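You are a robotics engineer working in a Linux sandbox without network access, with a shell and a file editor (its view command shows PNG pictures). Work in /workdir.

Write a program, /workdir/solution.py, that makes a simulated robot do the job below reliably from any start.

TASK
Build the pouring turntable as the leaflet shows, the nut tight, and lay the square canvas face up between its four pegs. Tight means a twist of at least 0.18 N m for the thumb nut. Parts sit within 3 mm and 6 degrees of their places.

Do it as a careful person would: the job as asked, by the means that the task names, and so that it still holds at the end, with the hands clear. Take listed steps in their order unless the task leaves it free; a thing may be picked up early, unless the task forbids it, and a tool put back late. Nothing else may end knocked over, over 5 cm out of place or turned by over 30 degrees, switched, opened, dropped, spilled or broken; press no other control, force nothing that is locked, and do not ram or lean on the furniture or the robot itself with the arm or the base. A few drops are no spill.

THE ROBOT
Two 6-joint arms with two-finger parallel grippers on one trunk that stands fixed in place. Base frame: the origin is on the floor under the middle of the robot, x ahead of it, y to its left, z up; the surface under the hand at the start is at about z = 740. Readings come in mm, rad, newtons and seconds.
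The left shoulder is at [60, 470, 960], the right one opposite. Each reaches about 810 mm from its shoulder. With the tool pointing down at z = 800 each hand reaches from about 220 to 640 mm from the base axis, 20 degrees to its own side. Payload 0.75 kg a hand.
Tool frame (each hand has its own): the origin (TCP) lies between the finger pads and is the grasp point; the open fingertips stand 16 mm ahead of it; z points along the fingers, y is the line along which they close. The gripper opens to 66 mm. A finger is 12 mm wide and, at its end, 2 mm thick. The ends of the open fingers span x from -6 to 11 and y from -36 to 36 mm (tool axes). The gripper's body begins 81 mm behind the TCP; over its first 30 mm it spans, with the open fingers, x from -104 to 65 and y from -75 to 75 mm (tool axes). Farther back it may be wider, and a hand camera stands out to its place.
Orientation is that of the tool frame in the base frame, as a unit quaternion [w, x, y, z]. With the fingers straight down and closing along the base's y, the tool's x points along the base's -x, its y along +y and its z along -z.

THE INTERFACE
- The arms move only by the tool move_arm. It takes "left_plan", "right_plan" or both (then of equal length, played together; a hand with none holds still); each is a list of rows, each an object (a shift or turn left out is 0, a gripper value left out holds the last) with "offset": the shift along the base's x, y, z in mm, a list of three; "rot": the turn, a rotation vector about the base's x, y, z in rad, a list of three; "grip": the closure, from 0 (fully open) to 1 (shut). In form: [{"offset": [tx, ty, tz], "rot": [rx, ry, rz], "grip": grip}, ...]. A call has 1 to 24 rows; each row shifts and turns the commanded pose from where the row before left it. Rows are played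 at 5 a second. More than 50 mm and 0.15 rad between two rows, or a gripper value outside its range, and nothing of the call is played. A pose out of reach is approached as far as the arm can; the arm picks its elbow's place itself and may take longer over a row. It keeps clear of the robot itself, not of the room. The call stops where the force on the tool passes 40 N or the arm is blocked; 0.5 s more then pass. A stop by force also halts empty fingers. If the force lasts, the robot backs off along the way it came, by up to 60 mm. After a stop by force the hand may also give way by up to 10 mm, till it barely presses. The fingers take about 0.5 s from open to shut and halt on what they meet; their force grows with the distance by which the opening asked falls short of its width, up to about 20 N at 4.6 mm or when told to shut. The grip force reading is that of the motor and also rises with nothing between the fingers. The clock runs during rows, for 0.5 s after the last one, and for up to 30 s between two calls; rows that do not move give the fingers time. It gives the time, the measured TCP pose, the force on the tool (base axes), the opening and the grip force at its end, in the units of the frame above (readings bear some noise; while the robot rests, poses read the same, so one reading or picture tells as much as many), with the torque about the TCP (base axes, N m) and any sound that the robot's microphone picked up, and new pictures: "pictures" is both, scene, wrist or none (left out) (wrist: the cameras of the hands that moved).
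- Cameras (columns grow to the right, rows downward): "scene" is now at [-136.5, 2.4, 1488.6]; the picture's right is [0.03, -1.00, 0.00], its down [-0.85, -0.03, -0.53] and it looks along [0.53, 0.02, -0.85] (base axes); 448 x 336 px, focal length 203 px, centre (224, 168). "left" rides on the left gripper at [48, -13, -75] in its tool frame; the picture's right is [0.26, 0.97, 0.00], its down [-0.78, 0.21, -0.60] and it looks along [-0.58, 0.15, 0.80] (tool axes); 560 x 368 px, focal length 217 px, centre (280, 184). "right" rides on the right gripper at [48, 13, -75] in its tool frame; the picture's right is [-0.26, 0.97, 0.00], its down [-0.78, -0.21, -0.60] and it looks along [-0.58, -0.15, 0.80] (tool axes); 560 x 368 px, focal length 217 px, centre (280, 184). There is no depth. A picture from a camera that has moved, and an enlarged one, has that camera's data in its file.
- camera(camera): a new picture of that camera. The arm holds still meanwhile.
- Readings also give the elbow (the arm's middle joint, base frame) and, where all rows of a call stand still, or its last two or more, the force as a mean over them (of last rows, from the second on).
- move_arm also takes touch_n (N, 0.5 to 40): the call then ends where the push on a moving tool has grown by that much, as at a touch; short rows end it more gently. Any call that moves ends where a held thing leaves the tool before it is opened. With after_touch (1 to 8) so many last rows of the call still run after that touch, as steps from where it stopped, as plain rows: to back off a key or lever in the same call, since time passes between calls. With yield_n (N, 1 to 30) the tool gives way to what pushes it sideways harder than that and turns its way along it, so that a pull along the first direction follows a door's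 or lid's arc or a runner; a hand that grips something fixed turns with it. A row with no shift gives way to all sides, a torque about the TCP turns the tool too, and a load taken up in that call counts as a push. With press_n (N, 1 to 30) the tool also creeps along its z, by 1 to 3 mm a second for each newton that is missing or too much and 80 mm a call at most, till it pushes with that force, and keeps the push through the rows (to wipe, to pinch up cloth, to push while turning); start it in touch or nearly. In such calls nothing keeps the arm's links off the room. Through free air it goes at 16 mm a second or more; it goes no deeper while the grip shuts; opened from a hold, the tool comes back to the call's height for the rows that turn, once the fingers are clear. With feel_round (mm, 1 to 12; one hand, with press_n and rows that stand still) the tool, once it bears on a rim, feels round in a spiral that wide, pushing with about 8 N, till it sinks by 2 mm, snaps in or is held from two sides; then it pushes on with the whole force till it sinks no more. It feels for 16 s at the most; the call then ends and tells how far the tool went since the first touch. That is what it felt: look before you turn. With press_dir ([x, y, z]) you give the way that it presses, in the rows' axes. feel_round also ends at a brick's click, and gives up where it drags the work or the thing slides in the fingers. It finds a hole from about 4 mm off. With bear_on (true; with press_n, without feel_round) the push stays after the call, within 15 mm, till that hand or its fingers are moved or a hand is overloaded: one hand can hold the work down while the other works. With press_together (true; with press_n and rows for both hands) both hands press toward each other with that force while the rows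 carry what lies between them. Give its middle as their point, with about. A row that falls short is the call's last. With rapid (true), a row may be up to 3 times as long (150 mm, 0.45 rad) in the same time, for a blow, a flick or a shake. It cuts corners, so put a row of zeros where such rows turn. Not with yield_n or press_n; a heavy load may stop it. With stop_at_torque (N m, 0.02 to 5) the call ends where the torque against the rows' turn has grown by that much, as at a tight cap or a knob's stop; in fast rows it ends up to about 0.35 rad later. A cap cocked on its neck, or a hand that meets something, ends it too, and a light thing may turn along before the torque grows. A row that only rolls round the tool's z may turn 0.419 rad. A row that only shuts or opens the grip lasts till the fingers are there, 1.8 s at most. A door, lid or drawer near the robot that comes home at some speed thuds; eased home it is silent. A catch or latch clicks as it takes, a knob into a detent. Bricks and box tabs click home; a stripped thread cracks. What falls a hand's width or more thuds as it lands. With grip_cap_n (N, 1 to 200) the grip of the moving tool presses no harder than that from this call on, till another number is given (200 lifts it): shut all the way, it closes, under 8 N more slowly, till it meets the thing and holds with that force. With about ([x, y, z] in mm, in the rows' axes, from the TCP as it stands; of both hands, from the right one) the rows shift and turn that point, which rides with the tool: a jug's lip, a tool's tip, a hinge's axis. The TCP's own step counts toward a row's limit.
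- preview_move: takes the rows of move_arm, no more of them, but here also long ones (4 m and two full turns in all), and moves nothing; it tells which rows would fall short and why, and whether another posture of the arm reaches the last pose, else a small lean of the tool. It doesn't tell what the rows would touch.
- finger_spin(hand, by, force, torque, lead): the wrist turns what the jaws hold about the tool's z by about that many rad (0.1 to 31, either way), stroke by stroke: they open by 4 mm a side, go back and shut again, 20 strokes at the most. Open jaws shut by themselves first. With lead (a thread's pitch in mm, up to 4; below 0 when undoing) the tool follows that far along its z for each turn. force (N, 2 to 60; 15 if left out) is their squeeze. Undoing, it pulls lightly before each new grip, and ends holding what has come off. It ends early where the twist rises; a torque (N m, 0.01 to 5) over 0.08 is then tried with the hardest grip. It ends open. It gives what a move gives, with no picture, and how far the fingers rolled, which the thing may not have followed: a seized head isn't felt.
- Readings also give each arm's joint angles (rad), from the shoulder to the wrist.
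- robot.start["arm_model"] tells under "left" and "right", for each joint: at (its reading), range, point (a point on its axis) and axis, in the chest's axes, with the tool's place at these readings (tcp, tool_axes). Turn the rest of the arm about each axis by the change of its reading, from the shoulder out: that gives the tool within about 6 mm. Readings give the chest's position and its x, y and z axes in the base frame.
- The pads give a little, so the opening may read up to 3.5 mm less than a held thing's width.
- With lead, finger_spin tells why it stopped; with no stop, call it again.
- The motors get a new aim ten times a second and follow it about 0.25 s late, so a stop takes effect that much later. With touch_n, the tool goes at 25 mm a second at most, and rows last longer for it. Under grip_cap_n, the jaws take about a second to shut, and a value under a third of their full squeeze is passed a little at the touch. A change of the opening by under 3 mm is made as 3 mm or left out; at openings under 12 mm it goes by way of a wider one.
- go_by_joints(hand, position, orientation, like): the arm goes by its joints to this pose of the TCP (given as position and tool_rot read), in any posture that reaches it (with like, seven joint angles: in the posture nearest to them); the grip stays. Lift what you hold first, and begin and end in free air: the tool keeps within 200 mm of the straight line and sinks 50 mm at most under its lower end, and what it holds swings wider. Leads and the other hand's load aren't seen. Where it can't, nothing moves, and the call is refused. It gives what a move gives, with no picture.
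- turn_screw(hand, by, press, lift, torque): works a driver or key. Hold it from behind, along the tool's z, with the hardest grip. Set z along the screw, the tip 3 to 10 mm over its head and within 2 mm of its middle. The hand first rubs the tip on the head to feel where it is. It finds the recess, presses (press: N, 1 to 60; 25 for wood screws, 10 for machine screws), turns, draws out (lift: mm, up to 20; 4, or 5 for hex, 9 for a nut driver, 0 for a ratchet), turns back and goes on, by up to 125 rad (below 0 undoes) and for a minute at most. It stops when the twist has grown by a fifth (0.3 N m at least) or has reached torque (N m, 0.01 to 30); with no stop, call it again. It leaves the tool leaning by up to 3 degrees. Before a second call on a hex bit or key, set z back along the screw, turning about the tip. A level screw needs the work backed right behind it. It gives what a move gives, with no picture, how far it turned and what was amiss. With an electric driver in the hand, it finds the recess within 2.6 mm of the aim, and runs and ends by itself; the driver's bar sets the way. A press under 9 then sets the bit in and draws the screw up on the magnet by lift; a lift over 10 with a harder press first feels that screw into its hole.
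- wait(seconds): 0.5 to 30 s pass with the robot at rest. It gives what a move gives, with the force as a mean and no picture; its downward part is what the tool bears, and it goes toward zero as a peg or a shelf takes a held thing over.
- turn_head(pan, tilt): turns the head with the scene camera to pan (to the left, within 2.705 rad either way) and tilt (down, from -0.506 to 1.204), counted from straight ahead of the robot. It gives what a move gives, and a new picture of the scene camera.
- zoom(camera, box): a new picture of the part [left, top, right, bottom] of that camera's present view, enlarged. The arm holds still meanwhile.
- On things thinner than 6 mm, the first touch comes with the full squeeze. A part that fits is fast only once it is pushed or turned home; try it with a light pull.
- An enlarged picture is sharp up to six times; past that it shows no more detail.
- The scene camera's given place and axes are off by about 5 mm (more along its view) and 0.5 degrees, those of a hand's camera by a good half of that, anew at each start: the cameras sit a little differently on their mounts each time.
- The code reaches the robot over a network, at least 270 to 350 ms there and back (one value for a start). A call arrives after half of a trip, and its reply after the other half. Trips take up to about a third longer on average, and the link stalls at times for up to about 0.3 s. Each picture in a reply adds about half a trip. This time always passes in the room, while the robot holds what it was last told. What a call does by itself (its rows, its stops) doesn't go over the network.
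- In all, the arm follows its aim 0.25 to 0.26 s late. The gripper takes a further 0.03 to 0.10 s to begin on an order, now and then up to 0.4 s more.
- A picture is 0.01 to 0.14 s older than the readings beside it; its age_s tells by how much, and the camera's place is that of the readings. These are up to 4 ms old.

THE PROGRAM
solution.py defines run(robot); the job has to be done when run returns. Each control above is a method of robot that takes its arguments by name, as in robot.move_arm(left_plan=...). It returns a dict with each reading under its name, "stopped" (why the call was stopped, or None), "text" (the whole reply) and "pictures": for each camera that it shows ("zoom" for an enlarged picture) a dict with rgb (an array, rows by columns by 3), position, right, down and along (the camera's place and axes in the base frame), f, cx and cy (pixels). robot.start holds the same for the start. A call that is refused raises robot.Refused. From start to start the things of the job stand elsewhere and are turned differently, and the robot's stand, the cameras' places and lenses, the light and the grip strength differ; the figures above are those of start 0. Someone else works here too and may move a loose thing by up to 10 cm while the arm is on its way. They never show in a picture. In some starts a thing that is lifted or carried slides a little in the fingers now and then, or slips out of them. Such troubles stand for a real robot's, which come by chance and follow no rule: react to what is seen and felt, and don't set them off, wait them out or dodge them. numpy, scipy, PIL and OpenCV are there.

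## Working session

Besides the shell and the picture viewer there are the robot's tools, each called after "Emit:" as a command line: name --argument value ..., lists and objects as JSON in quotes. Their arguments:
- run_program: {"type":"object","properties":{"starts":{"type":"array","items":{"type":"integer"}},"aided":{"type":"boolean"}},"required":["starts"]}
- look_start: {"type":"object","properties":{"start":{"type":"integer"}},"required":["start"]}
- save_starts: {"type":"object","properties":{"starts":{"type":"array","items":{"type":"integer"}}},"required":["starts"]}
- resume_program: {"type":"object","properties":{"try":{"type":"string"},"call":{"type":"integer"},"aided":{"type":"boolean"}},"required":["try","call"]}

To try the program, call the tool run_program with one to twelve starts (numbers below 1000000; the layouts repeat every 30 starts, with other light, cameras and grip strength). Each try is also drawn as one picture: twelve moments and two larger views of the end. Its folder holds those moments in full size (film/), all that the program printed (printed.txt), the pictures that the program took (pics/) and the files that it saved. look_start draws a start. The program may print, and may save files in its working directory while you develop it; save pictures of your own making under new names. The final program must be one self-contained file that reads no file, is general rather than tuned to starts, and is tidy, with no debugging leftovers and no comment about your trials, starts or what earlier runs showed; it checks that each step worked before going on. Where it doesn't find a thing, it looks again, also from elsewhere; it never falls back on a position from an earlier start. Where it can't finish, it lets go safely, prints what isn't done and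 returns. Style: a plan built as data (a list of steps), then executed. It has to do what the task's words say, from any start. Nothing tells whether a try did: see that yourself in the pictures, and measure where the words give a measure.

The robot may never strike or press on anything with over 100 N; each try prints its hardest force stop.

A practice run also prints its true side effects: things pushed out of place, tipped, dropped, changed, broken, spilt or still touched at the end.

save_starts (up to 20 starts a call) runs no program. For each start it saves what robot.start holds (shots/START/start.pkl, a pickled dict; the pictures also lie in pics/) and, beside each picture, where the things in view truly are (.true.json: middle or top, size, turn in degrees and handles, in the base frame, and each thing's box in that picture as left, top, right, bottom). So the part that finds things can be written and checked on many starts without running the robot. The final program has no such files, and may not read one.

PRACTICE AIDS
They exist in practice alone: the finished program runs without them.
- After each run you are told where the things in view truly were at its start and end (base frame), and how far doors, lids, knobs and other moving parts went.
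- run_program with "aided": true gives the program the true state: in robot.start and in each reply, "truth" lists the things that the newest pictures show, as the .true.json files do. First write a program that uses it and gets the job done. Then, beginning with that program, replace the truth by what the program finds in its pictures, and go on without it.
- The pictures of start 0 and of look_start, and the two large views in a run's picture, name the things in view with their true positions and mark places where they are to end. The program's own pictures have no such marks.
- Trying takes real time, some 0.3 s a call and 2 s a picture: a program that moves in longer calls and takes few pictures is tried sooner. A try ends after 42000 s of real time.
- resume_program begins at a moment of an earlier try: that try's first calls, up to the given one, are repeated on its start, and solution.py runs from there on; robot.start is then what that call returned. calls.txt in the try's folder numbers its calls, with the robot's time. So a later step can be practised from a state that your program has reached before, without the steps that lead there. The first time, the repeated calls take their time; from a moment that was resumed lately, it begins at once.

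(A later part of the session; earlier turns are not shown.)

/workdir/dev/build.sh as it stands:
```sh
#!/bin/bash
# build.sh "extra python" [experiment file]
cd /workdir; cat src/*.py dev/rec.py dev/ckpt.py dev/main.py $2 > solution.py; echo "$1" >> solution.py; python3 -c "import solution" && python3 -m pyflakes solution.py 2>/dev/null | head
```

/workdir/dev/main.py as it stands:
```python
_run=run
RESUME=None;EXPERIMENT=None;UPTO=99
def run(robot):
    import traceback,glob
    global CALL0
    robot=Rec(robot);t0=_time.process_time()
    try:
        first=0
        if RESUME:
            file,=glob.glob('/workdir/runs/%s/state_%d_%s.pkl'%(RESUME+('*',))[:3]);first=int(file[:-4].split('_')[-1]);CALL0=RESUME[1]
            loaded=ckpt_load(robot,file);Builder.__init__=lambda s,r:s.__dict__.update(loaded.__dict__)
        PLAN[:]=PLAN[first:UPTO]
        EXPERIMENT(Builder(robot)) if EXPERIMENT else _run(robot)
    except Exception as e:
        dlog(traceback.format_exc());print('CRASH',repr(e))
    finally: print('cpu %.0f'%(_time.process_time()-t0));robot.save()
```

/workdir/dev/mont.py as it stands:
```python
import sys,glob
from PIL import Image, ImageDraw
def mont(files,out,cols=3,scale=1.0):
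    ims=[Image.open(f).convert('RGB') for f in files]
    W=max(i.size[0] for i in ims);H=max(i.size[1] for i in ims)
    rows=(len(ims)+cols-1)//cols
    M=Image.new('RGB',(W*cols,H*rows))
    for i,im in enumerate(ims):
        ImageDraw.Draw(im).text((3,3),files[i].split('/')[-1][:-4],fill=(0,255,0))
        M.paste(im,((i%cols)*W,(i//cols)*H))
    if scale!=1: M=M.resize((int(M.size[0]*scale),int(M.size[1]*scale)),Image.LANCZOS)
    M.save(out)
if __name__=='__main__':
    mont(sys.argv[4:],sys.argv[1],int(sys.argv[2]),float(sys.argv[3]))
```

```bash
cd /workdir; cmp solution.py final_102.py && echo same; ls runs/102_start184/pics | grep png | tr '\n' ' '; echo; cat src/70_bench.py
```

```text
same
000_left.png 000_right.png 000_scene.png 004_scene.png 005_zoom.png 006_zoom.png 007_zoom.png 010_left.png 014_left.png 018_left.png 022_right.png 026_right.png 030_right.png 036_right.png 037_zoom.png 046_scene.png 047_zoom.png 048_zoom.png 049_zoom.png 052_right.png 053_zoom.png 058_left.png 059_zoom.png 063_left.png 064_zoom.png 068_left.png 069_zoom.png 075_scene.png 076_zoom.png 077_zoom.png 078_zoom.png 082_left.png 083_zoom.png 087_left.png 088_zoom.png 092_left.png 093_zoom.png 099_scene.png 100_zoom.png 101_zoom.png 102_zoom.png 106_left.png 107_zoom.png 111_left.png 112_zoom.png 116_left.png 117_zoom.png 123_scene.png 124_zoom.png 125_zoom.png 126_zoom.png 129_left.png 130_zoom.png 134_left.png 135_zoom.png 138_left.png 140_zoom.png 145_scene.png 146_zoom.png 147_zoom.png 148_zoom.png 151_left.png 152_zoom.png 156_left.png 157_zoom.png 163_scene.png 164_zoom.png 165_zoom.png 166_zoom.png 168_left.png 169_zoom.png 173_right.png 174_zoom.png 177_left.png 178_zoom.png 182_left.png 183_zoom.png 188_scene.png 189_zoom.png 190_zoom.png 191_zoom.png 194_left.png 195_zoom.png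 200_left.png 201_zoom.png 
# ---------------------------------------------------------------- the bench

# The things in the order in which they are sought, each with what it is laid out on, and how high.
STOCK = [("canvas", None, 40), ("foot", None, 0), ("leaflet", None, 0), ("blue arm", None, 0), ("pink arm", None, 0),
         ("peg block", None, 0), ("washer board", None, 0), ("hub", None, 0), ("bearing", None, 0),
         *[("peg", "peg block", 4)] * 4, ("nut", "washer board", 8), ("washer", "washer board", 16)]
TOPPLERS = ("hub", "peg")
SMALL_PARTS = ("hub", "bearing", "peg", "nut", "washer")
LANDINGS = ("washer board", "peg block", "foot", "pink arm", "blue arm", "canvas")      # what those may fall on

# Where the left hand looks from, mirrored for the right: x, y, yaw, lean.
LOOKOUTS = [(330, 300, -1.1, 0.0), (300, 200, 0.0, 0.55), (340, 200, 0.9, -0.2), (300, 20, 0.0, 0.55),
            (300, 380, 0.0, 0.55), (450, 300, 1.57, 0.3), (450, 150, 1.57, 0.3), (450, 150, -1.57, 0.3)]


def tool_pose(point, yaw=0.0, lean=0.0):
    """The tool with its pads at a point, turned by yaw and leaning about its closing axis."""
    return pose(t=point) @ turn_z(yaw) @ turn_y(math.pi + lean) @ pose(t=-PAD)


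def shows_notch(name, T):
    """Whether a cross arm at this pose has its notch up."""
    return (name == "blue arm") == (tilt(T) < math.pi / 2)


def footprint(thing, T):
    return apply(T, shape_points(thing.shape))


class Room:
    """The things as obstacles, where they are now."""

    def __init__(self, world, skip=(), also=()):
        self.things = [(thing, thing.pose, inverse(thing.pose)) for thing in world.things
                       if thing.known and not thing.makes_way and thing not in skip or thing in also]

    def distances(self, points, within=60.0):
        """From each point to the nearest thing, up to within."""
        least = np.full(len(points), within)
        for thing, T, back in self.things:
            near = ((points - T[:3, 3]) ** 2).sum(1) < (math.hypot(thing.shape.radius, thing.shape.height) + within) ** 2
            if near.any():
                local = apply(back, points[near])
                least[near] = np.min([least[near]] + [solid.distance(local) for solid in thing.shape.solids], 0)
        return least

    def clearance(self, hand, q, cloud):
        """The room that a hand has to spare at these joint angles."""
        points, margins = cloud
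        true = apply(hand.true_pose(q), points)
        spare = np.min([self.distances(true, 40.0), true[:, 2] - TABLE, true[:, 1] - WALL], 0) - margins
        as_read = apply(hand.kinematics.tool(q), points) - (0, 0, TABLE)
        return min(spare.min(), SHAPES["deck"].solids[0].distance(as_read).min() - 3)


class Bench:
    """Keeps track of all that stands on the table, and moves the hands among it."""

    def __init__(self, robot):
        self.robot, self.world = robot, World()
        self.left, self.right = self.hands = [Hand(self.world, robot, side) for side in SIDES]
        head = Frame(self.world, None, np.eye(4), np.zeros(6))
        self.scene = Camera(self.world, robot, "scene", head, np.eye(4), [4, 4, 7, 0.009, 0.009, 0.009])
        self.stock = {Thing(self.world, name, SHAPES[name]): laid_out for name, *laid_out in STOCK}
        self.deck, self.stand, self.rib, self.stud = (Thing(self.world, name, SHAPES[name])
                                                      for name in ("deck", "stand", "rib", "stud"))
        self.world.put(self.deck, None, shift(z=TABLE), np.zeros(6))
        self.calibrated = False
        self.front = None       # how far ahead the table begins
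        self.leads = []         # names and poses of what may be a missing thing
        self.decoys = []        # those at which a close look showed none
        self.suspects = set()   # the things that may have fallen, since a hand was at them or they look amiss
        self.canvas_way = None  # the tool's poses when it had lifted the canvas, and when it gripped it
        self.doubted = {}       # whether a thing that went astray has yet to be seen plainly

    def __getitem__(self, name):
        return self.all(name)[0]

    def all(self, name):
        return [thing for thing in self.stock if thing.name == name]

    def free_hands(self):
        return [hand for hand in self.hands if hand.gripper.makes_way]

    def empty_hands(self):
        return [hand for hand in self.free_hands() if not hand.held]

    def other(self, hand):
        return self.left if hand is self.right else self.right

    def occupant(self, name, seat):
        return next((thing for thing in self.all(name)
                     if thing.parent is seat.base and apart(thing.local, seat.place) < 10), None)

    def in_block(self, peg):
        return abs(peg.pose[2, 3] - TABLE - 4) < 2.5 and tilt(peg.pose) < 0.1

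    def forget(self, thing):
        thing.parent, thing.known = None, False

    def lose(self, thing):
        """Forgets where a thing is, and notes the place under it as the first one to search."""
        self.leads.append((thing.name, shift(z=min(0, TABLE + 60 - thing.pose[2, 3])) @ thing.pose))
        self.forget(thing)

    def is_on_rib(self, T):
        return self.rib.known and np.linalg.norm(T[:3, 3] - apply(self.rib.pose, (0, 0, 8))) < 7

    def is_on_turntable(self, thing):
        return thing.pose[2, 3] > TABLE + 55 and apart(thing.pose, self["foot"].pose) < 115

    def way_out(self, thing, T):
        """The way to lift a thing from this pose, for each mm of height: aslant if the canvas hangs over it."""
        canvas, points = self["canvas"], footprint(thing, T)
        if not canvas.known or T[2, 3] > canvas.pose[2, 3] - 10:
            return UP
        outward = (T[:3, 3] - canvas.pose[:3, 3]) * (1, 1, 0) / max(apart(T, canvas.pose), 1)
        for way in UP + np.outer((0, 0.8, 1.2, 1.6), outward):
            lifted = np.vstack([points + height * way for height in range(10, 50, 5)])
            if canvas.shape.solids[0].distance(apply(inverse(canvas.pose), lifted)).min() > 6:
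                break
        return way

    def misleads(self, name, T):
        return sum(name == other and apart(T, place) < 20 for other, place in self.decoys)

    def missing(self):
        return [thing for thing in self.stock if not thing.known and thing.name != "leaflet"]

    # ------------------------------------------------------------ seeing

    def look(self, hand, *wanted, close_up=False):
        """Takes a picture with a hand's camera; tells how the things fit it."""
        part = None
        if close_up:
            points = np.vstack([footprint(thing, thing.pose) for thing in wanted])
            part = hand.camera.frame_points(points, 30)
        self.view = hand.camera.shoot(part)
        self.world.fit(self.view, hand.gripper)
        return self.study(self.view, wanted)

    def study(self, view, wanted=()):
        """Fits the known things to a picture, the wanted ones last and with more care."""
        eye = view.camera.pose[:3, 3]
        size = {thing: view.focal * min(thing.shape.radius, 50) / np.linalg.norm(thing.pose[:3, 3] - eye)
                for thing in self.stock if thing.known and thing.name != "leaflet"}
        for thing in size:
            if thing.parent is None:
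                self.world.loosen(thing, [0.1, 0.1, 0, 0, 0, 0.001 * bool(thing.shape.period)])
        self.world.align(view, [thing for thing in size if size[thing] > 5])
        others = sorted((thing for thing in size if size[thing] > 9 and thing not in wanted), key=size.get, reverse=True)
        matches = {thing: self.world.fit(view, thing) for thing in others}
        if self["hub"].parent is self["foot"] and view.camera is not self.scene:
            self.world.put(self.stud, self["hub"], np.eye(4), np.zeros(6))
            self.world.loosen(self["hub"], [0.1, 0.1, 0, 0.002, 0.002, 0])
            matches[self.stud] = self.world.fit(view, self.stud)
            self.forget(self.stud)
        return matches | {thing: self.fit_with_care(view, thing) for thing in wanted}

    def fit_with_care(self, view, thing):
        """Fits a thing, and takes it to have moved a little if it then fits clearly better."""
        plain = self.world.fit(view, thing, commit=False)
        if plain.seen > 0.2 and (plain.score < 0.62 or not plain):
            before = self.world.covariance.copy()
            if any(thing is hand.held for hand in self.hands):
                self.world.loosen(thing, [3, 0.3, 3, 0.02, 0.15, 0.03], inverse(thing.local) @ pose(t=PAD))
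            elif thing.parent is None:
                self.world.loosen(thing, [5, 5, 0.5, 0.003, 0.003, 0.1 * bool(thing.shape.period)])
            elif thing.name in (*ARMS, "peg", "canvas"):
                self.let_spin(0.15)
            loose = self.world.fit(view, thing, commit=False)
            if not loose or loose.score < max(0.5, plain.score + 0.08 * bool(plain)):
                self.world.covariance = before
        return self.world.fit(view, thing)

    def let_spin(self, angle):
        """Allows for the turntable having turned by about this much."""
        if self["blue arm"].parent is self["hub"]:
            self.world.loosen(self["blue arm"], [0, 0, 0, 0, 0, angle])

    def level_turntable(self):
        """Takes the turntable, which tips a little under a hand, to stand level again, turned as it is."""
        for thing in (self[name] for name in ("hub", *ARMS) if self[name].root is self["foot"]):
            self.world.put(thing, thing.parent, shift(z=thing.local[2, 3]) @ turn_z(heading(thing.local)),
                           [0.2, 0.2, 0.15, 0.003, 0.003, 0.006 * bool(thing.shape.period)])
        self.let_spin(0.04)

    def place_at(self, thing, T, level):
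        """Takes a thing to be near a pose; level is whether it stands flat there."""
        keyed = bool(thing.shape.period)
        spread = [0.4, 0.003, 0.003, 0.08 * keyed] if level else [1.5 + 3 * keyed, 0.1, 0.1, 0.2]
        middle = pose(t=apply(T, (0, 0, thing.shape.height / 2)))
        self.world.put(thing, None, T, [25, 25, *spread], inverse(T) @ middle)

    def landings(self, thing):
        """What a thing may be on, likeliest first, each with the height at which it is then."""
        name, level = self.stock[thing]
        places = [(self[name] if name else None, TABLE + level), (None, TABLE)]
        if thing.name in SMALL_PARTS:
            places += [(self[other], apply(self[other].pose, (0, 0, SHAPES[other].face[2] - 5 * (other == "foot")))[2])
                       for other in LANDINGS if other == name or thing in self.suspects]
        elif thing.name in ARMS and thing in self.suspects:
            places += [(None, TABLE + rise) for rise in (8, 18, 29, 41, 54, 66, 76, 86)]
        return [(support, z) for support, z in dict.fromkeys(places) if support is None or support.known]

    def propped_guesses(self, view, arm, z):
        """Poses in which a close picture may show a cross arm on its edge or on other things, at this height."""
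        slope = math.asin((z - TABLE - 4) / 100)
        axes = [T @ shift(z=9) @ turn_y(pitch) for T in self.world.candidates(view, arm, z - 2, None)[:1]
                for pitch in ((0, slope, -slope) if slope > 0.1 else (0,)) if z < TABLE + 60]
        return [(T @ turn_x(roll) @ shift(z=-7), False) for T in filter(view.is_near, axes + self.spans(view, arm, z + 7))
                for roll in np.arange(8) * math.pi / 4]

    def spans(self, view, arm, z):
        """How a cross arm's middle line may lie at this height, at any slope, between the ends that a picture shows."""
        rays, eye, options = view.patch_ends(arm.shape.colour), view.camera.pose[:3, 3], []
        for rise in np.linspace(-1, 1, 21) * (z - TABLE - 4) if rays else ():
            a, b = (eye + ray * (z + side * rise - eye[2]) / ray[2] for ray, side in zip(rays, (-1, 1)))
            (x, y, _), length = b - a, np.linalg.norm(b - a)
            T = pose(t=(a + b) / 2) @ turn_z(math.atan2(y, x)) @ turn_y(-math.asin(2 * rise / length))
            if abs(length - 198) < 14:
                options.append((abs(length - 198) + self.hovering(arm, T @ shift(z=-7)), T))
        return [T for misfit, T in sorted(options, key=lambda option: option[0])[:2] if misfit < 18]

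    def hovering(self, arm, T):
        """How far a cross arm at this pose lacks something to bear either of its halves."""
        room, points = Room(self.world, [arm]), lattice((-100, 100, 41), (-15, 15, 4), (0, 14, 3))
        true = apply(T, points)
        gaps = np.minimum(room.distances(true), true[:, 2] - TABLE)
        return max(0, max(gaps[side * points[:, 0] > -6].min() for side in (1, -1)) - 2)

    def guesses(self, view, thing, support, z, former):
        """Poses in which a picture may show a thing at this height, each with whether it lies flat."""
        shape, thing.known = thing.shape, False
        if thing.name in ARMS and z > TABLE:
            return self.propped_guesses(view, thing, z)
        places = self.world.candidates(view, thing, z, support)
        places += [T for T in former if shape.colour in METALS and abs(T[2, 3] - z) < 2 and tilt(T) < 0.1]
        guesses = [(T, support is not self["foot"]) for T in places]
        yaws = np.arange(0, 6.2, shape.period or math.pi / 6)
        may_lie = thing.name in TOPPLERS or thing in self.suspects
        for angle in shape.rests if may_lie and abs(z - TABLE - 4) > 1 else ():
            rest, on_edge = lying(shape, angle), bool(shape.on_edge) and angle == 1.57
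            rise = apply(rest, (0, 0, shape.middle))[2] - (shape.middle if shape.period else shape.face[2])
            guesses += [(shift(z=-rise) @ T @ turn_z(yaw) @ rest, angle == math.pi)
                        for T in self.world.candidates(view, thing, z + rise, support, on_edge)[:2]
                        if view.is_near(T) or thing.name in TOPPLERS or on_edge for yaw in yaws]
        middle = lambda T: apply(inverse(support.pose) @ T, (0, 0, shape.height / 2))[:2]
        return [(T, level) for T, level in guesses if support is None or support.shape.covers(*middle(T), 5)]

    def discover(self, views, thing, former=()):
        """Seeks a thing all over these pictures and at its former poses, and takes the pose that fits best."""
        wide = 6.5 if thing.name == "hub" else 3        # its colour merges with its shadow
        keyed = bool(thing.shape.period)
        stretch = 3 if thing.name in ARMS and thing in self.suspects else 1     # an end of it may be hidden
        searches = {True: [wide * stretch, wide, 0, 0, 0, 0.04 * keyed],
                    False: [2.5 * stretch, 2.5, 2.5, 0.1, 0.1 - 0.06 * keyed, 0.04 * keyed]}
        half = min(thing.shape.face[:2]) / 2
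        core = lattice((-half, half, 3), (-half, half, 3), [max(4, thing.shape.middle)] * 2 + [1])
        most, best, leads = 0.4, None, []
        for support, z in self.landings(thing):
            bearers = [self["hub"], self["washer"]] if z > TABLE + 60 else []
            room = Room(self.world, [support, self.rib, self.stand, self.deck, *bearers]
                        + [other for other in self.stock if other.root is thing])
            is_free = lambda T, overlap: thing.name == "leaflet" or (
                room.distances(footprint(thing, T)).min() > -overlap and room.distances(apply(T, core)).min() > -2.5)
            for view in views if most <= 0.55 else ():
                for T, level in self.guesses(view, thing, support, z, former):
                    if not is_free(T, 10):
                        continue
                    self.place_at(thing, T, level)
                    match = self.world.fit(view, thing, searches[level], commit=False)
                    merit = match.score - 0.1 if thing.name == "leaflet" else match.score * math.sqrt(match.seen)
                    merit -= (0.04 if keyed or thing.is_rolled and view.is_near(T) else 0.12) * (not level)
                    merit -= 0.2 * (not view.is_near(T)) * self.misleads(thing.name, T)
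                    merit -= 0.12 * (T[0, 3] > 670 and thing.name in SMALL_PARTS)       # the leaflet pictures them
                    if match and thing.name in ARMS and not thing.is_rolled:
                        evidence = self.world.notch_evidence(view, thing, match.pose)
                        evidence *= 1 if shows_notch(thing.name, T) else -1
                        merit += 0.6 * min(0, evidence - 0.2 * (tilt(T) > 1))
                    if match and thing.name in ARMS and not level:
                        merit -= 0.02 * min(self.hovering(thing, match.pose), 10)
                    HYPO.append((thing.name, merit, bool(match), level, z, match.pose))
                    leads.append((min(merit, 0.4) + 0.1 * bool(match), T))
                    if match and merit > most and is_free(match.pose, 5):
                        most, best = merit, (view, T, level)
        thing.known = False
        if best:
            seen_in, T, level = best
            dlog('  merit', round(most, 2), 'tilt', round(math.degrees(tilt(T))))
            self.place_at(thing, T, level)
            whole = self.world.fit(seen_in, thing, searches[level]).seen > 0.7
            plain = whole and seen_in.is_near(T)
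            for view in views:
                if view is not seen_in:
                    self.world.fit(view, thing)
            self.add_support(thing)
            self.doubted[thing] = most < 0.6 or (not plain if self.calibrated else keyed and not whole)
            if plain:
                self.decoys = [(name, place) for name, place in self.decoys if name != thing.name or apart(place, T) > 20]
        elif leads:
            first, *others = (T for _, T in sorted(leads, key=lambda lead: -lead[0]))
            second = [T for T in others if apart(T, first) > 80 and len(views) > 2][:1]
            self.leads += [(thing.name, T) for T in [first, *second]]

    def examine(self, thing):
        """Finds out from close by on what a thing is, and whether it stands or how it lies."""
        T = thing.pose
        self.suspects.add(thing)
        try:
            for _ in range(4):
                hand = self.watch([thing], 125 + 0.5 * thing.shape.radius, self.empty_hands())
                if not self.stop_rolling(hand, thing):
                    break
                T = thing.pose
        except Trouble:
            self.decoys.append((thing.name, T))
            raise
        finally:
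            self.forget(thing)
        part = hand.camera.frame_points(footprint(thing, T), 45)
        self.look(hand)
        self.discover([self.view, hand.camera.shoot(part)], thing, [T])
        if not thing.known or apart(thing.pose, T) > 20:
            self.decoys.append((thing.name, T))

    def find_rolling(self, hand, near):
        """Where a peg near this pose is that keeps on moving, and its step from picture to picture; else None."""
        spots, was_moving = hand.camera.shoot().yellow_spots(near), False
        for _ in range(4):
            self.robot.wait(seconds=0.5)
            earlier, spots = spots, hand.camera.shoot().yellow_spots(near)
            steps = [min((spot - other for other in earlier), key=np.linalg.norm, default=spot) for spot in spots]
            moving = [(spot, step) for spot, step in zip(spots, steps) if 2 < np.linalg.norm(step) < 30]
            dlog('   spots', np.array(spots).round().tolist(), moving)
            if moving and was_moving:
                return max(moving, key=lambda one: np.linalg.norm(one[1]))
            if all(np.linalg.norm(step) <= 2 for step in steps):
                break
            was_moving = bool(moving)
        return None

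    def stop_rolling(self, hand, peg):
        """If a peg has fallen over and rolls away, sets the fingertips in its path; tells whether it did."""
        rolling = peg.name == "peg" and not hand.held and self.find_rolling(hand, peg.pose)
        if not rolling:
            return False
        (spot, step), room, cloud = rolling, Room(self.world, [peg]), hand.cloud(0)
        reach, facing = 22 * step / np.linalg.norm(step), heading(hand.tool.pose @ turn_y(math.pi))
        self.place_at(peg, shift(*spot, TABLE), True)
        for count, lean, yaw in itertools.product((6, 5, 4), (0.2, -0.2, 0.5, -0.5), (0, 0.8, -0.8, 1.6, -1.6)):
            stop = np.clip(spot + reach + count * step, (self.front, -548), (790, 548))
            T = tool_pose((*stop, TABLE + 10), facing + yaw, lean)
            if strain(hand, room, cloud, T) < BARELY:
                dlog('   block', stop, count, lean, yaw)
                self.travel(hand, shift(z=35) @ T, 0)
                hand.go(T, speed=20)
                self.robot.wait(seconds=8)      # till the peg has come to rest against them
                self.place_at(peg, shift(*(stop - reach), TABLE), True)
                hand.rise(45)
                return True
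        return False

    def follow_leads(self):
        """Takes a close look at each place that may hold a missing thing."""
        while self.leads:
            name, T = self.leads.pop(0)
            thing = next((thing for thing in self.missing() if thing.name == name), None)
            if thing and self.misleads(name, T) < 2:
                dlog('  lead', name, T[:3, 3].round())
                self.place_at(thing, T, True)
                with contextlib.suppress(Trouble):
                    self.examine(thing)

    def find_turntable(self, views):
        """Finds by its cross arms where the turntable stands, and how far it has turned."""
        foot, blue, search = self["foot"], self["blue arm"], [3, 3, 0, 0, 0, 0.04]
        arms = [self[name] for name in ARMS if self[name].root is foot]
        before, covariance = self.world.snapshot(), self.world.covariance.copy()
        self.world.loosen(foot, [8, 8, 0, 0, 0, 0])
        self.let_spin(0.1)
        most, best = 0.4, None
        for view, arm in itertools.product(views, arms):
            for T in self.world.candidates(view, arm, arm.pose[2, 3], foot):
                blue.local = blue.local @ turn_z(wrap(heading(T) - heading(arm.pose), math.pi))
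                foot.local = shift(*(T[:2, 3] - arm.pose[:2, 3])) @ foot.local
                matches = [self.world.fit(view, one, search, commit=False) for one in arms]
                merit = min(bool(match) * match.score * math.sqrt(match.seen) for match in matches)
                if merit > most:
                    most, best = merit, (view, self.world.snapshot())
                self.world.restore(before)
        dlog('  turntable', round(most, 2), bool(best))
        if best is None:
            self.world.covariance = covariance
            return
        self.world.restore(best[1])
        for arm in arms:
            self.world.fit(best[0], arm, search)

    def add_support(self, thing):
        """Notes the stand under the canvas and the rib under the washer, which are hard to see."""
        x, y, z = thing.pose[:3, 3]
        if thing.name == "canvas" and z > TABLE + 30 and not self.stand.known:
            yaw = math.pi / 2 + wrap(heading(thing.pose), math.pi / 2)
            self.world.put(self.stand, None, shift(x, y, TABLE) @ turn_z(yaw), np.zeros(6))
        if thing.name == "washer" and abs(z - TABLE - 16) < 3 and not self.rib.known:
            self.world.put(self.rib, None, shift(x, y, z - 8) @ turn_z(heading(self["washer board"].pose)), np.zeros(6))

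    def review(self, views):
        """Gives up the places of the things that these pictures do not bear out."""
        matches = [pair for view in views for pair in self.study(view).items()]
        amiss = {thing for thing, match in matches if match.seen > (0.3 if thing.name in ("foot", *ARMS) else 0.7)}
        amiss -= {thing for thing, match in matches if match and match.score > 0.47}
        if self["blue arm"].parent is self["hub"] and amiss & {self["foot"], self["blue arm"]}:
            self.find_turntable(views)
            amiss.discard(self["foot"])
        for thing in self.stock:
            if thing in amiss and thing.parent is None:
                self.lose(thing)

    def survey(self):
        """Looks over the whole table, with the hands' cameras too while something is missing."""
        self.park_both()
        picture = self.robot.turn_head(pan=0, tilt=1.0)["pictures"]["scene"]
        self.scene.note(camera_pose(picture))
        parts = [self.scene.frame_points([(x, y + aside, TABLE) for x in (210, 720) for aside in (-170, 170)], 0)
                 for y in (300, 0, -300)]
        views = [self.scene.shoot(part) for part in parts]
        self.review(views)
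        for thing in self.stock:
            if not thing.known:
                self.discover(views, thing)
        if not self.calibrated:
            for hand, (lookout, gap) in itertools.product(self.hands, zip(LOOKOUTS, (66, 35, 15))):
                self.look_out(hand, *lookout, gap)
            self.front, self.calibrated = self.scene.view_of(picture).table_front(), True
            dlog('  front', self.front)
        self.follow_leads()
        for hand, lookout in itertools.product(self.empty_hands(), LOOKOUTS[1:]):
            if self.missing():
                self.look_out(hand, *lookout, hand.OPEN)
                self.follow_leads()
        self.park_both()

    def look_out(self, hand, x, y, yaw, lean, gap):
        T = tool_pose((x, y * hand.sign, 920), yaw * hand.sign, lean)
        if hand.joints_for(T) is not None:
            self.make_way(hand)
            self.travel(hand, T, gap)
            self.look(hand)
            for thing in self.missing():
                self.discover([self.view], thing)

    def watch(self, things, distance, hands):
        """Brings the best of these hands to where its camera sees the things."""
        hand, where = plan_view(self, hands, things, distance)
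        self.make_way(hand)
        self.travel(hand, where, hand.OPEN)
        return hand

    # ------------------------------------------------------------ moving

    def travel(self, hand, goal, gap=None):
        """Takes a hand to a pose through free air, no higher and no farther round than is needed."""
        here, start, end = hand.tool.pose, hand.arm.q, hand.joints_for(goal)
        if end is None:
            raise Trouble(f"the {hand.side} hand does not reach there")
        room = Room(self.world, [hand.held], [self.other(hand).gripper])
        cloud = hand.cloud(max(hand.arm.gap, gap or 0), hand.held)
        enough = min(12, *(room.clearance(hand, q, cloud) - 1 for q in (start, end)))
        best, most = None, min(enough, 0) - 2
        for (out, back), rise in itertools.product(((0, 0), (0, 90), (90, 0)), (0, 25, 50, 80, 120, 170)):
            ends = here @ shift(z=-out), goal @ shift(z=-back)
            top = max(T[2, 3] for T in ends) + rise
            up, over = (shift(z=top - T[2, 3]) @ T for T in ends)
            stops = [q for q in map(hand.joints_toward, [ends[0]] * bool(out) + [up, over] + [ends[1]] * bool(back))
                     if q is not None]
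            way = [q for a, b in itertools.pairwise([start, *stops, end])
                   for q in np.linspace(a, b, 2 + int(np.abs(b - a).max() / 0.04))[1:]]
            spare = min(room.clearance(hand, q, cloud) for q in way)
            if spare > most:
                best, most = stops, spare
            if most >= enough:
                break
        if best is None:
            raise NoWay(f"no free way for the {hand.side} hand")
        hand.follow([q for q in best for _ in range(2)] + [end], gap=gap)

    def make_way(self, hand):
        """Parks the other hand, unless it is busy; this one first if it bars the way."""
        if self.other(hand).gripper.makes_way:
            try:
                self.park(self.other(hand))
            except NoWay:
                self.park(hand)
                self.park(self.other(hand))

    def park_both(self):
        self.make_way(self.right)
        self.park(self.right)

    def park(self, hand):
        """Takes a hand out of the way; with the canvas, which is kept level, back to where it lifted it."""
        goal = self.canvas_way[0] if hand.held is self["canvas"] else tool_pose((330, 450 * hand.sign, 970))
        if np.linalg.norm(hand.tool.pose[:3, 3] - goal[:3, 3]) > 50:
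            self.travel(hand, goal)
```

```bash
cd /workdir/runs/102_start184/pics; python3 /workdir/dev/mont.py /tmp/m1.png 4 0.7 000_scene.png 005_zoom.png 010_left.png 014_left.png 018_left.png 046_scene.png 047_zoom.png 058_left.png 059_zoom.png 063_left.png 064_zoom.png 068_left.png 069_zoom.png 082_left.png 087_left.png 092_left.png
```

```text
(no output)
```

View /tmp/m1.png

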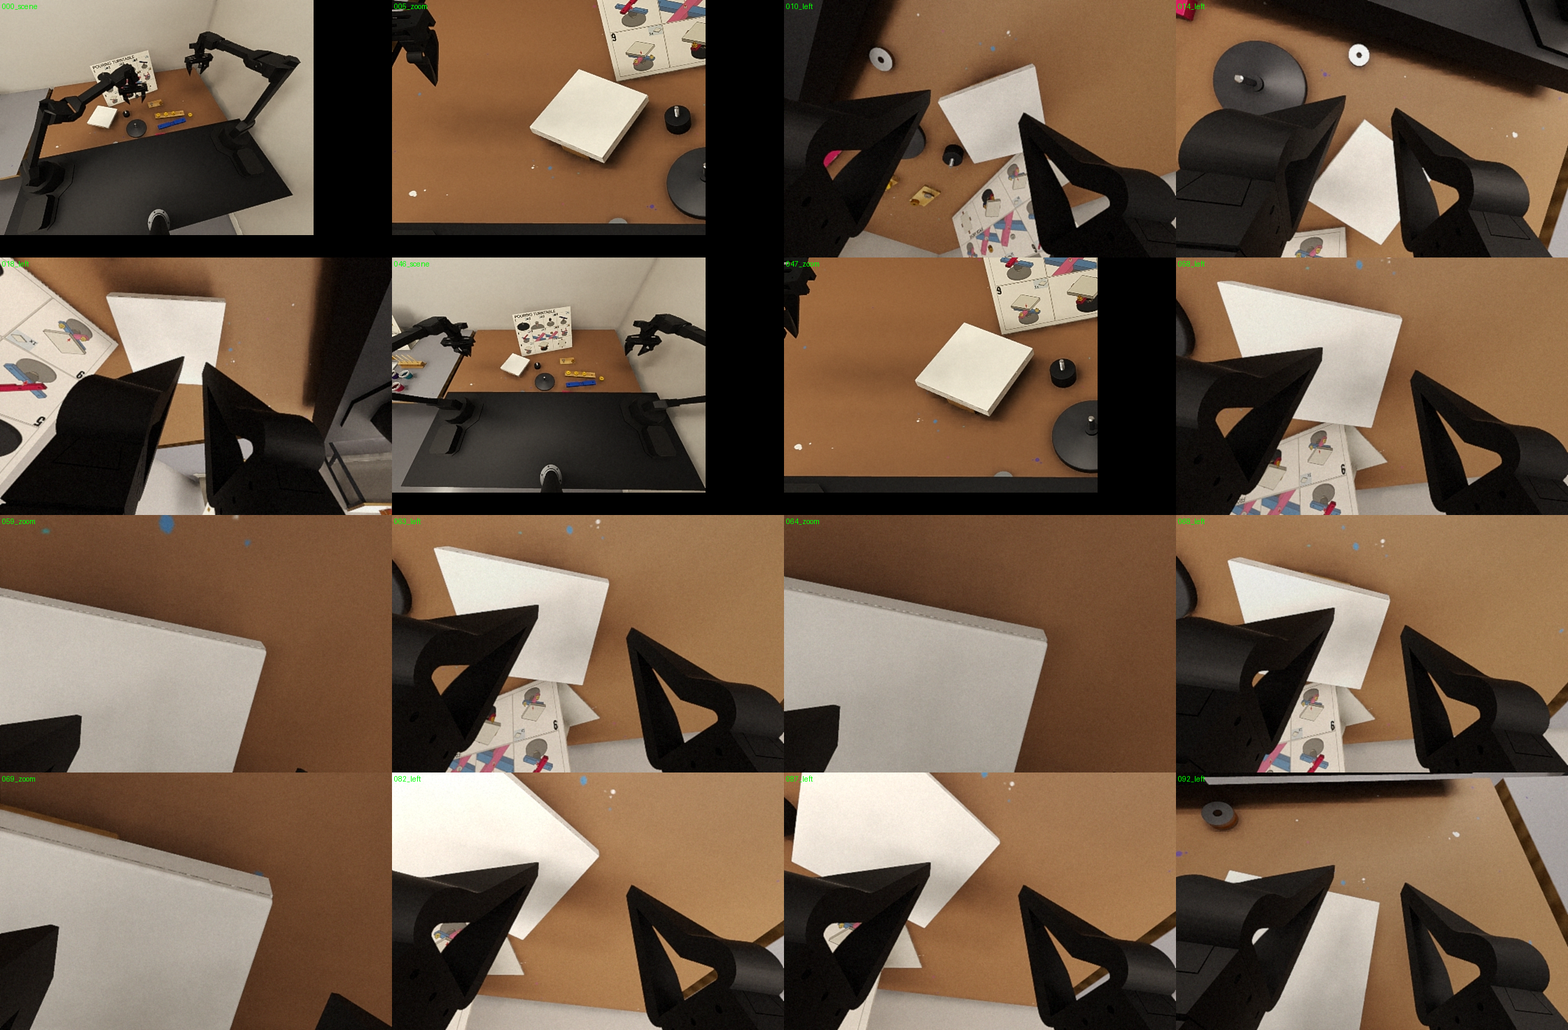

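```bash
cd /workdir && dev/build.sh "OVERLAY=False;UPTO=2"; cat dev/disc.py; cat dev/ckpt.py | head -70
```

```text
"""disc.py glob... : the present discover() on dumped searches"""
import sys,pickle,glob,time,os
from multiprocessing import Pool
from PIL import Image
sys.path.insert(0,'/workdir');import solution as S
from solution import *
S.OVERLAY=False;S.DUMP=()
class R: start=None;log=[0];pics=0
def load(file):
    B=S.ckpt_load(R,file);b=B.bench;meta=pickle.load(open(file[:-4]+'.meta','rb'));d=os.path.dirname(file)
    pics=sorted((f for f in glob.glob(d+'/pics/*.png') if '/000_' not in f),key=lambda f:int(f.split('/')[-1].split('_')[0]))
    S.REC=R;R.truth=meta['truth'];views=[]
    for pic,cam,f,c,g in meta['views']:
        v=View(dict(rgb=np.array(Image.open(pics[pic-1]).convert('RGB')),f=f,cx=c[0]+.5,cy=c[1]+.5),{'scene':b.scene,'left':b.left.camera,'right':b.right.camera}[cam]);v.gains=g;views.append(v)
    return b,views,list(b.stock)[int(file[:-4].split('_')[-1])],meta
def one(file):
    b,views,thing,meta=load(file);S.LOG.clear();t=time.time()
    b.discover(views,thing,meta['former'])
    merit=next((l.strip() for l in S.LOG if 'merit' in l),'')
    return f"{file[5:-4]} {views[0].camera.name[0]} {time.time()-t:.0f}s {merit} {'D' if thing.known and b.doubted.get(thing) else ''} {S.LOG[-1][10:][:int(os.environ.get('W',60))]} | {S.tr(thing.name) if thing.name!='peg' else ''}"
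if __name__=='__main__':
    files=sorted(f for g in sys.argv[1:] for f in glob.glob(g))
    with Pool(os.cpu_count()) as p:
        for l in p.imap(one,files): print(l,flush=True)

# ---- checkpoints
def _ckpt_classes(): return {v:k for k,v in globals().items() if isinstance(v,type) and v.__module__==Builder.__module__}
def ckpt_save(builder,file):
    classes=_ckpt_classes();shapes={id(v):k for k,v in SHAPES.items()}
    class P(_pickle.Pickler):
        def persistent_id(s,o):
            if o is builder.robot: return ('robot','')
            if isinstance(o,type) and o in classes: return ('cls',classes[o])
            if id(o) in shapes: return ('shape',shapes[id(o)])
            if isinstance(o,np.ndarray) and o.size>300000: return ('none','')
            if isinstance(o,View) and o is getattr(builder.bench,'view',None): return ('none','')
    with open(file,'wb') as f: P(f).dump(builder)
def ckpt_load(robot,file):
    class U(_pickle.Unpickler):
        def persistent_load(s,p): return {'robot':lambda:robot,'cls':lambda:globals()[p[1]],'shape':lambda:SHAPES[p[1]],'none':lambda:None}[p[0]]()
    with open(file,'rb') as f: return U(f).load()
CKPT_DIR='.';CALL0=0
_carry_out=Step.carry_out
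def carry_out(self,builder):
    ckpt_save(builder,f'{CKPT_DIR}/state_{CALL0+len(REC.log)-1}_{PLAN0.index(self)}.pkl');_carry_out(self,builder)
PLAN0=[type('I',(),{'s':s,'__eq__':lambda a,b:a.s is b})() for s in PLAN]
Step.carry_out=carry_out
_ckpt_load=ckpt_load
def ckpt_load(robot,file):
    B=_ckpt_load(robot,file);b=B.bench
    for k,v in dict(front=215,suspects=b.__dict__.get('handled') or set(t for t in b.stock if t.name in DOUBT),canvas_way=None,leads=[],decoys=[],doubted={t:True for t in b.stock if t.name in DOUBT}).items(): b.__dict__.setdefault(k,v)
    for h in b.hands: h.__dict__.setdefault('mishaps',[])
    return B
DOUBT=()

# ---- dumps of the searches, for offline work
DUMP=()
_view_init=View.__init__
def _view_init2(s,picture,camera):
    _view_init(s,picture,camera);s.pic=REC.pics if 'REC' in globals() else 0
View.__init__=_view_init2
_discover3=Bench.discover
def discover3(self,views,thing,former=()):
    if thing.name in DUMP and self.calibrated and views:
        name=f'disc_{len(REC.log)-1:04d}_{list(self.stock).index(thing)}'
        B=Builder.__new__(Builder);B.robot,B.bench,B.world=self.robot,self,self.world
        ckpt_save(B,name+'.pkl')
        _pickle.dump(dict(views=[(v.pic,v.camera.name,v.focal,v.centre,v.gains) for v in views],former=list(former),truth=REC.truth),open(name+'.meta','wb'))
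    _discover3(self,views,thing,former)
Bench.discover=discover3
```

Emit:
run_program --starts '[184]' --aided true

```text
start 184: the program ran to its end; ended at 240 s after 109 calls; force stops 0; side effects: none; picture: runs/103_start184/film.png
truly, at the start (base frame, mm): spindle foot middle [299.0, 42.0, 771.0], turned 170.0 degrees; thrust bearing middle [209.0, 186.0, 745.0], turned -177.0 degrees; turntable hub middle [427.0, 100.0, 765.0], turned -170.0 degrees; blue cross arm middle [280.0, -203.0, 747.0], turned -84.0 degrees; steel washer middle [480.0, -96.0, 757.0], turned -86.0 degrees; canvas peg middle [360.0, -123.0, 763.0], turned -94.0 degrees; canvas peg middle [356.0, -178.0, 763.0], turned -94.0 degrees; canvas peg middle [352.0, -233.0, 763.0], turned -94.0 degrees; square blank canvas middle [415.0, 253.0, 788.0], turned -115.0 degrees; thumb nut middle [474.0, -170.0, 753.0], turned 104.0 degrees; washer board middle [482.0, -126.0, 748.0], turned -86.0 degrees; peg block middle [354.0, -205.0, 748.0], turned -94.0 degrees; leaflet middle [676.0, 50.0, 873.0], turned -75.0 degrees
truly, at the end (base frame, mm): spindle foot middle [299.0, 42.0, 771.0], turned 170.0 degrees; thrust bearing middle [299.0, 42.0, 776.0], turned -57.0 degrees; turntable hub middle [427.0, 100.0, 765.0], turned -170.0 degrees; blue cross arm middle [280.0, -203.0, 747.0], turned -84.0 degrees; pink cross arm middle [199.0, -171.0, 747.0], turned -97.0 degrees; steel washer middle [480.0, -96.0, 757.0], turned -86.0 degrees; canvas peg middle [360.0, -123.0, 763.0], turned -94.0 degrees; canvas peg middle [356.0, -178.0, 763.0], turned -94.0 degrees; canvas peg middle [352.0, -233.0, 763.0], turned -94.0 degrees; canvas peg middle [315.0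, -346.0, 759.0], turned 127.0 degrees; square blank canvas middle [415.0, 253.0, 788.0], turned -115.0 degrees; thumb nut middle [474.0, -170.0, 753.0], turned 104.0 degrees; washer board middle [482.0, -126.0, 748.0], turned -86.0 degrees; peg block middle [354.0, -205.0, 748.0], turned -94.0 degrees; leaflet middle [676.0, 50.0, 873.0], turned -75.0 degrees
Trying to put the thrust bearing on the spindle: no bearing is to be found.
Trying to put the thrust bearing on the spindle: the bearing is not where it should be.
The turntable is built and the canvas lies on it.
cpu 59
```

```bash
cd /workdir && grep -v "^#.*pic.*left: [a-z]" runs/103_start184/log.txt | cut -c1-200 | head -110
```

```text
== find the parts 
#6 pic4 scene: 
#6 pic4 scene: 
#6 pic4 scene: 
  merit 0.91 tilt 0
  discover canvas [410. 239. 780.] (-4.9,-13.8,0.5)
  merit 0.51 tilt 0
  discover foot [294.  31. 740.] (-5.4,-11.5,0.0)
  merit 0.83 tilt 0
  discover leaflet [576.  13. 740.] 
   slid blue arm -100 [0.13 0.29 0.27] (-16.7,90.3,-0.0)
   slid blue arm -100 [0.02 0.02 0.02] (1.9,-111.8,-0.0)
  merit 0.83 tilt 0
  discover blue arm [ 272. -213.  740.] (-7.8,-10.1,-0.0) (0, 0):0.83
  discover pink arm None  
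  merit 0.85 tilt 0
  discover peg block [ 344. -215.  740.] (-9.8,-10.1,0.0)
  merit 0.83 tilt 0
  discover washer board [ 473. -137.  740.] (-9.0,-10.5,-4.0)
  merit 0.8 tilt 0
  discover hub [421.  90. 740.] (-6.2,-9.8,0.5) (0, 0):0.80 (0, 2):0.54 (0, 3):0.55
  merit 0.48 tilt 0
  discover bearing [ 476. -107.  740.] (266.5,-292.5,0.5) (0, 0):0.48
  merit 0.74 tilt 0
  discover peg [ 352. -133.  744.] (-7.7,-9.8,-0.0) (4, 0):0.74
  merit 0.74 tilt 0
  discover peg [ 348. -187.  744.] (-8.4,-9.4,-0.0) (4, 0):0.74
  merit 0.71 tilt 0
  discover peg [ 343. -242.  744.] (-9.1,-9.4,-0.0) (4, 0):0.71
  merit 0.73 tilt 0
  discover peg [ 305. -356.  740.] (-9.8,-9.8,-0.0) (0, 0):0.73 (0, 1):0.45 (0, 2):0.51 (0, 3):0.48
  merit 0.74 tilt 0
  discover nut [ 466. -181.  748.] (-7.7,-10.5,0.5) (8, 0):0.74
  discover washer None  (0, 0):0.25!
  discover pink arm None  
  merit 0.45 tilt 0
  discover washer [204. 167. 740.] (-276.4,263.0,-16.0) (0, 0):0.45
  discover pink arm None  
#14 pic7 left: 
  discover pink arm None  
#17 pic8 right: 
  merit 0.5 tilt 0
  discover pink arm [ 191. -197.  740.] (-7.8,-26.4,0.0) (0, 0):0.50
   slid pink arm 100 [0.03 0.06 0.14] (-6.2,-27.0,0.1)
#20 pic9 right: pink arm! 0.64/1.4, foot 0.62/1.1(-3.7,-5.5,0.1)
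   slid pink arm -100 [0.18 0.05] (-6.1,-27.4,0.1)
#23 pic10 right: pink arm! 0.49/0.9
  front 220
== put the thrust bearing on the spindle bearing
#27 pic11 right: 
  discover bearing None  (0, 0):0.29! (0, 1):0.28 (0, 2):0.32 (8, 0):0.21! (8, 1):0.31 (8, 2):0.29
!! TROUBLE no bearing is to be found
== recover
#36 pic16 scene: foot 0.69/0.8(-2.7,-5.3,0.0)
#36 pic16 scene: foot 0.67/0.5(-2.6,-5.2,0.0)
#36 pic16 scene: 
  discover bearing None  (0, 2):0.13 (0, 0):0.23 (8, 0):0.25 (8, 2):0.19 (15, 0):0.10! (15, 2):0.22 (57, 0):0.35 (57, 2):0.15!
  lead bearing [ 477. -109.  757.]
#39 pic17 right: foot 0.52/0.7(-2.5,-5.2,0.1)
  discover bearing None  (0, 0):0.29! (0, 1):0.30 (0, 2):0.39 (8, 0):0.31! (8, 1):0.31 (8, 2):0.36
  lead bearing [316. 212. 797.]
  merit 0.48 tilt 90
  discover bearing [318. 230. 815.] (113.8,42.1,71.2) (0, 2):0.07! (8, 2):0.36! (57, 0):0.25! (57, 1):0.14! (57, 2):0.48
== put the thrust bearing on the spindle bearing
  merit 0.48 tilt 90
  discover bearing [319. 230. 814.]  (0, 2):0.08! (15, 0):0.14! (15, 2):0.19! (57, 0):0.24! (57, 1):0.73! (57, 2):0.48
move bearing left 7.96 lean 0.6
#54 pic24 left: *bearing! 0.12/0.7(115.0,42.0,70.3)
  merit 0.87 tilt 0
  discover bearing [209. 182. 740.] (0.3,-4.4,0.5) (0, 0):0.87 (0, 2):0.36
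!! TROUBLE the bearing is not where it should be
== recover
#63 pic28 scene: foot 0.71/0.8(-1.3,-5.8,-0.0)
#63 pic28 scene: foot 0.66/0.5(-1.2,-5.7,-0.0)
#63 pic28 scene: 
== put the thrust bearing on the spindle bearing
  merit 0.88 tilt 0
  discover bearing [209. 182. 740.] (-0.1,-4.2,0.6) (0, 0):0.88 (0, 1):0.66 (0, 2):0.20!
move bearing left 1.37 lean 0.15
   left [-0.16 -0.28 -0.01]
#82 pic33 left: *foot 0.54/1.2(-1.7,-5.3,-0.0), *bearing 0.80/0.5(-2.1,-4.9,0.4)
#86 pic34 left: *foot 0.53/1.6(-1.8,-5.4,0.1), *bearing 0.83/0.2(-1.4,-5.4,1.0)
   lower 3 | 31.9 e0.6 F2 | 30.9 e0.3 F1 | 27.1 e0.5 F2 | 22.9 e0.3 F2 | 18.3 e0.5 F2 | 13.1 e0.5 F3 | 8.2 e0.6 F3 | 3.5 e0.7 F2 | 0.7 e0.7 F6
#104 pic35 left: *foot 0.74/1.1(-1.5,-5.6,0.1), *bearing 0.83/0.6(-1.5,-5.6,-0.0)
   miss [-0.09 -0.02  0.37]
#108 pic36 left: *foot 0.68/0.4(-1.4,-5.8,0.1)
   gauge bearing [0.84 0.84 0.84 0.83 0.   0.   0.   0.   0.   0.   0.   0.  ] [-0.07 -0.13  0.5 ] (-1.5,-5.8,0.1)
```

```bash
cd /workdir && grep -n "def candidates" -A62 src/50_world.py; grep -n "METALS\|def patches\|def mask\|def blobs" src/40_vision.py
```

```text
366:    def candidates(self, view, thing, level, support, on_edge=False):
367-        """Places at which a thing that stands on that level might be, by its colour, best first."""
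368-        shape = SHAPES[thing.shape.on_edge] if on_edge else thing.shape
369-        cell = 1.5 if shape.radius < 30 else 3.0
370-        x, y = np.mgrid[150:798:cell, -552:552:cell]
371-        points = np.stack([x, y, np.full(x.shape, level + shape.face[2] + 0.5)], -1)
372-        eye, stride = view.camera.pose[:3, 3], round(6 / cell)
373-        some = points[stride // 2::stride, stride // 2::stride]
374-        rays = some.reshape(-1, 3) - eye
375-        ground = [other for other in self.things if other.shape.colour == "wood"
376-                  or support and other.root is support.root and other.shape.colour != shape.colour]
377-        valid = self.in_sight(view, eye + rays * (TABLE - eye[2]) / rays[:, 2:], skip=ground + [thing])
378-        valid &= view.focal > 0.42 * np.linalg.norm(rays, axis=1)
379-        valid = np.kron(valid.reshape(some.shape[:2]), np.ones((stride, stride), bool)).ravel()
380-        points = points.reshape(-1, 3)
381-        valid[valid] = view.shows(apply(inverse(view.camera.pose), points[valid]))
382-        if valid.sum() < 50:
383-            return []
384-        hit = np.zeros(x.size, np.float32)
385-        hit[valid] = shows_colour(view.colours(points[valid]), shape.colour, True)
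386-        if hit.sum() * cell ** 2 < 0.5 * shape.face[0] * shape.face[1]:
387-            return []
388-        hit, valid = hit.reshape(x.shape), valid.reshape(x.shape).astype(np.float32)
389-        rim = min(20, 0.3 * shape.radius + 3)
390-        half = int((shape.radius + 2 * rim) / cell)
391-        u, v = np.mgrid[-half:half + 1, -half:half + 1] * cell
392-        best, yaws = np.full(x.shape, -1.0), np.zeros(x.shape)
393-        angles = np.arange(0, shape.period, 8 / shape.radius) if shape.period else [0.0]
394-        for yaw in np.arange(-0.5, 0.5, 0.03) if thing.name == "leaflet" else angles:
395-            a, b = u * math.cos(yaw) + v * math.sin(yaw), v * math.cos(yaw) - u * math.sin(yaw)
396-            inside = shape.covers(a, b) & (np.hypot(a, b) >= shape.inner)
397-            around = shape.covers(a, b, rim + 2) & ~shape.covers(a, b, 2)
398-            if thing.name == "leaflet":
399-                inside, around = inside & (a > 0), (inside & (a < -3)) | (around & (a > 0) & (a < shape.face[0]))
400-            (sum_in, seen_in), (sum_out, seen_out) = (
401-                [cv2.filter2D(image, -1, (mask / mask.sum()).astype(np.float32), borderType=cv2.BORDER_CONSTANT)
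402-                 for image in (hit, valid)] for mask in (inside, around))
403-            score = sum_in / (seen_in + 0.03) - 0.8 * sum_out / (seen_out + 0.03)
404-            score = np.where(seen_in > 0.45, score, -1)
405-            yaws[score > best] = yaw
406-            best = np.maximum(best, score)
407-        found = []
408-        while len(found) < 4 and best.max() > 0.3:
409-            at = np.unravel_index(best.argmax(), best.shape)
410-            found.append(shift(x[at], y[at], level) @ turn_z(yaws[at]))
411-            best[np.hypot(x - x[at], y - y[at]) < shape.radius] = -1
412-        return found
413-
414-
8:METALS = ("grey", "brass")     # they mirror, so their colour may fail
```

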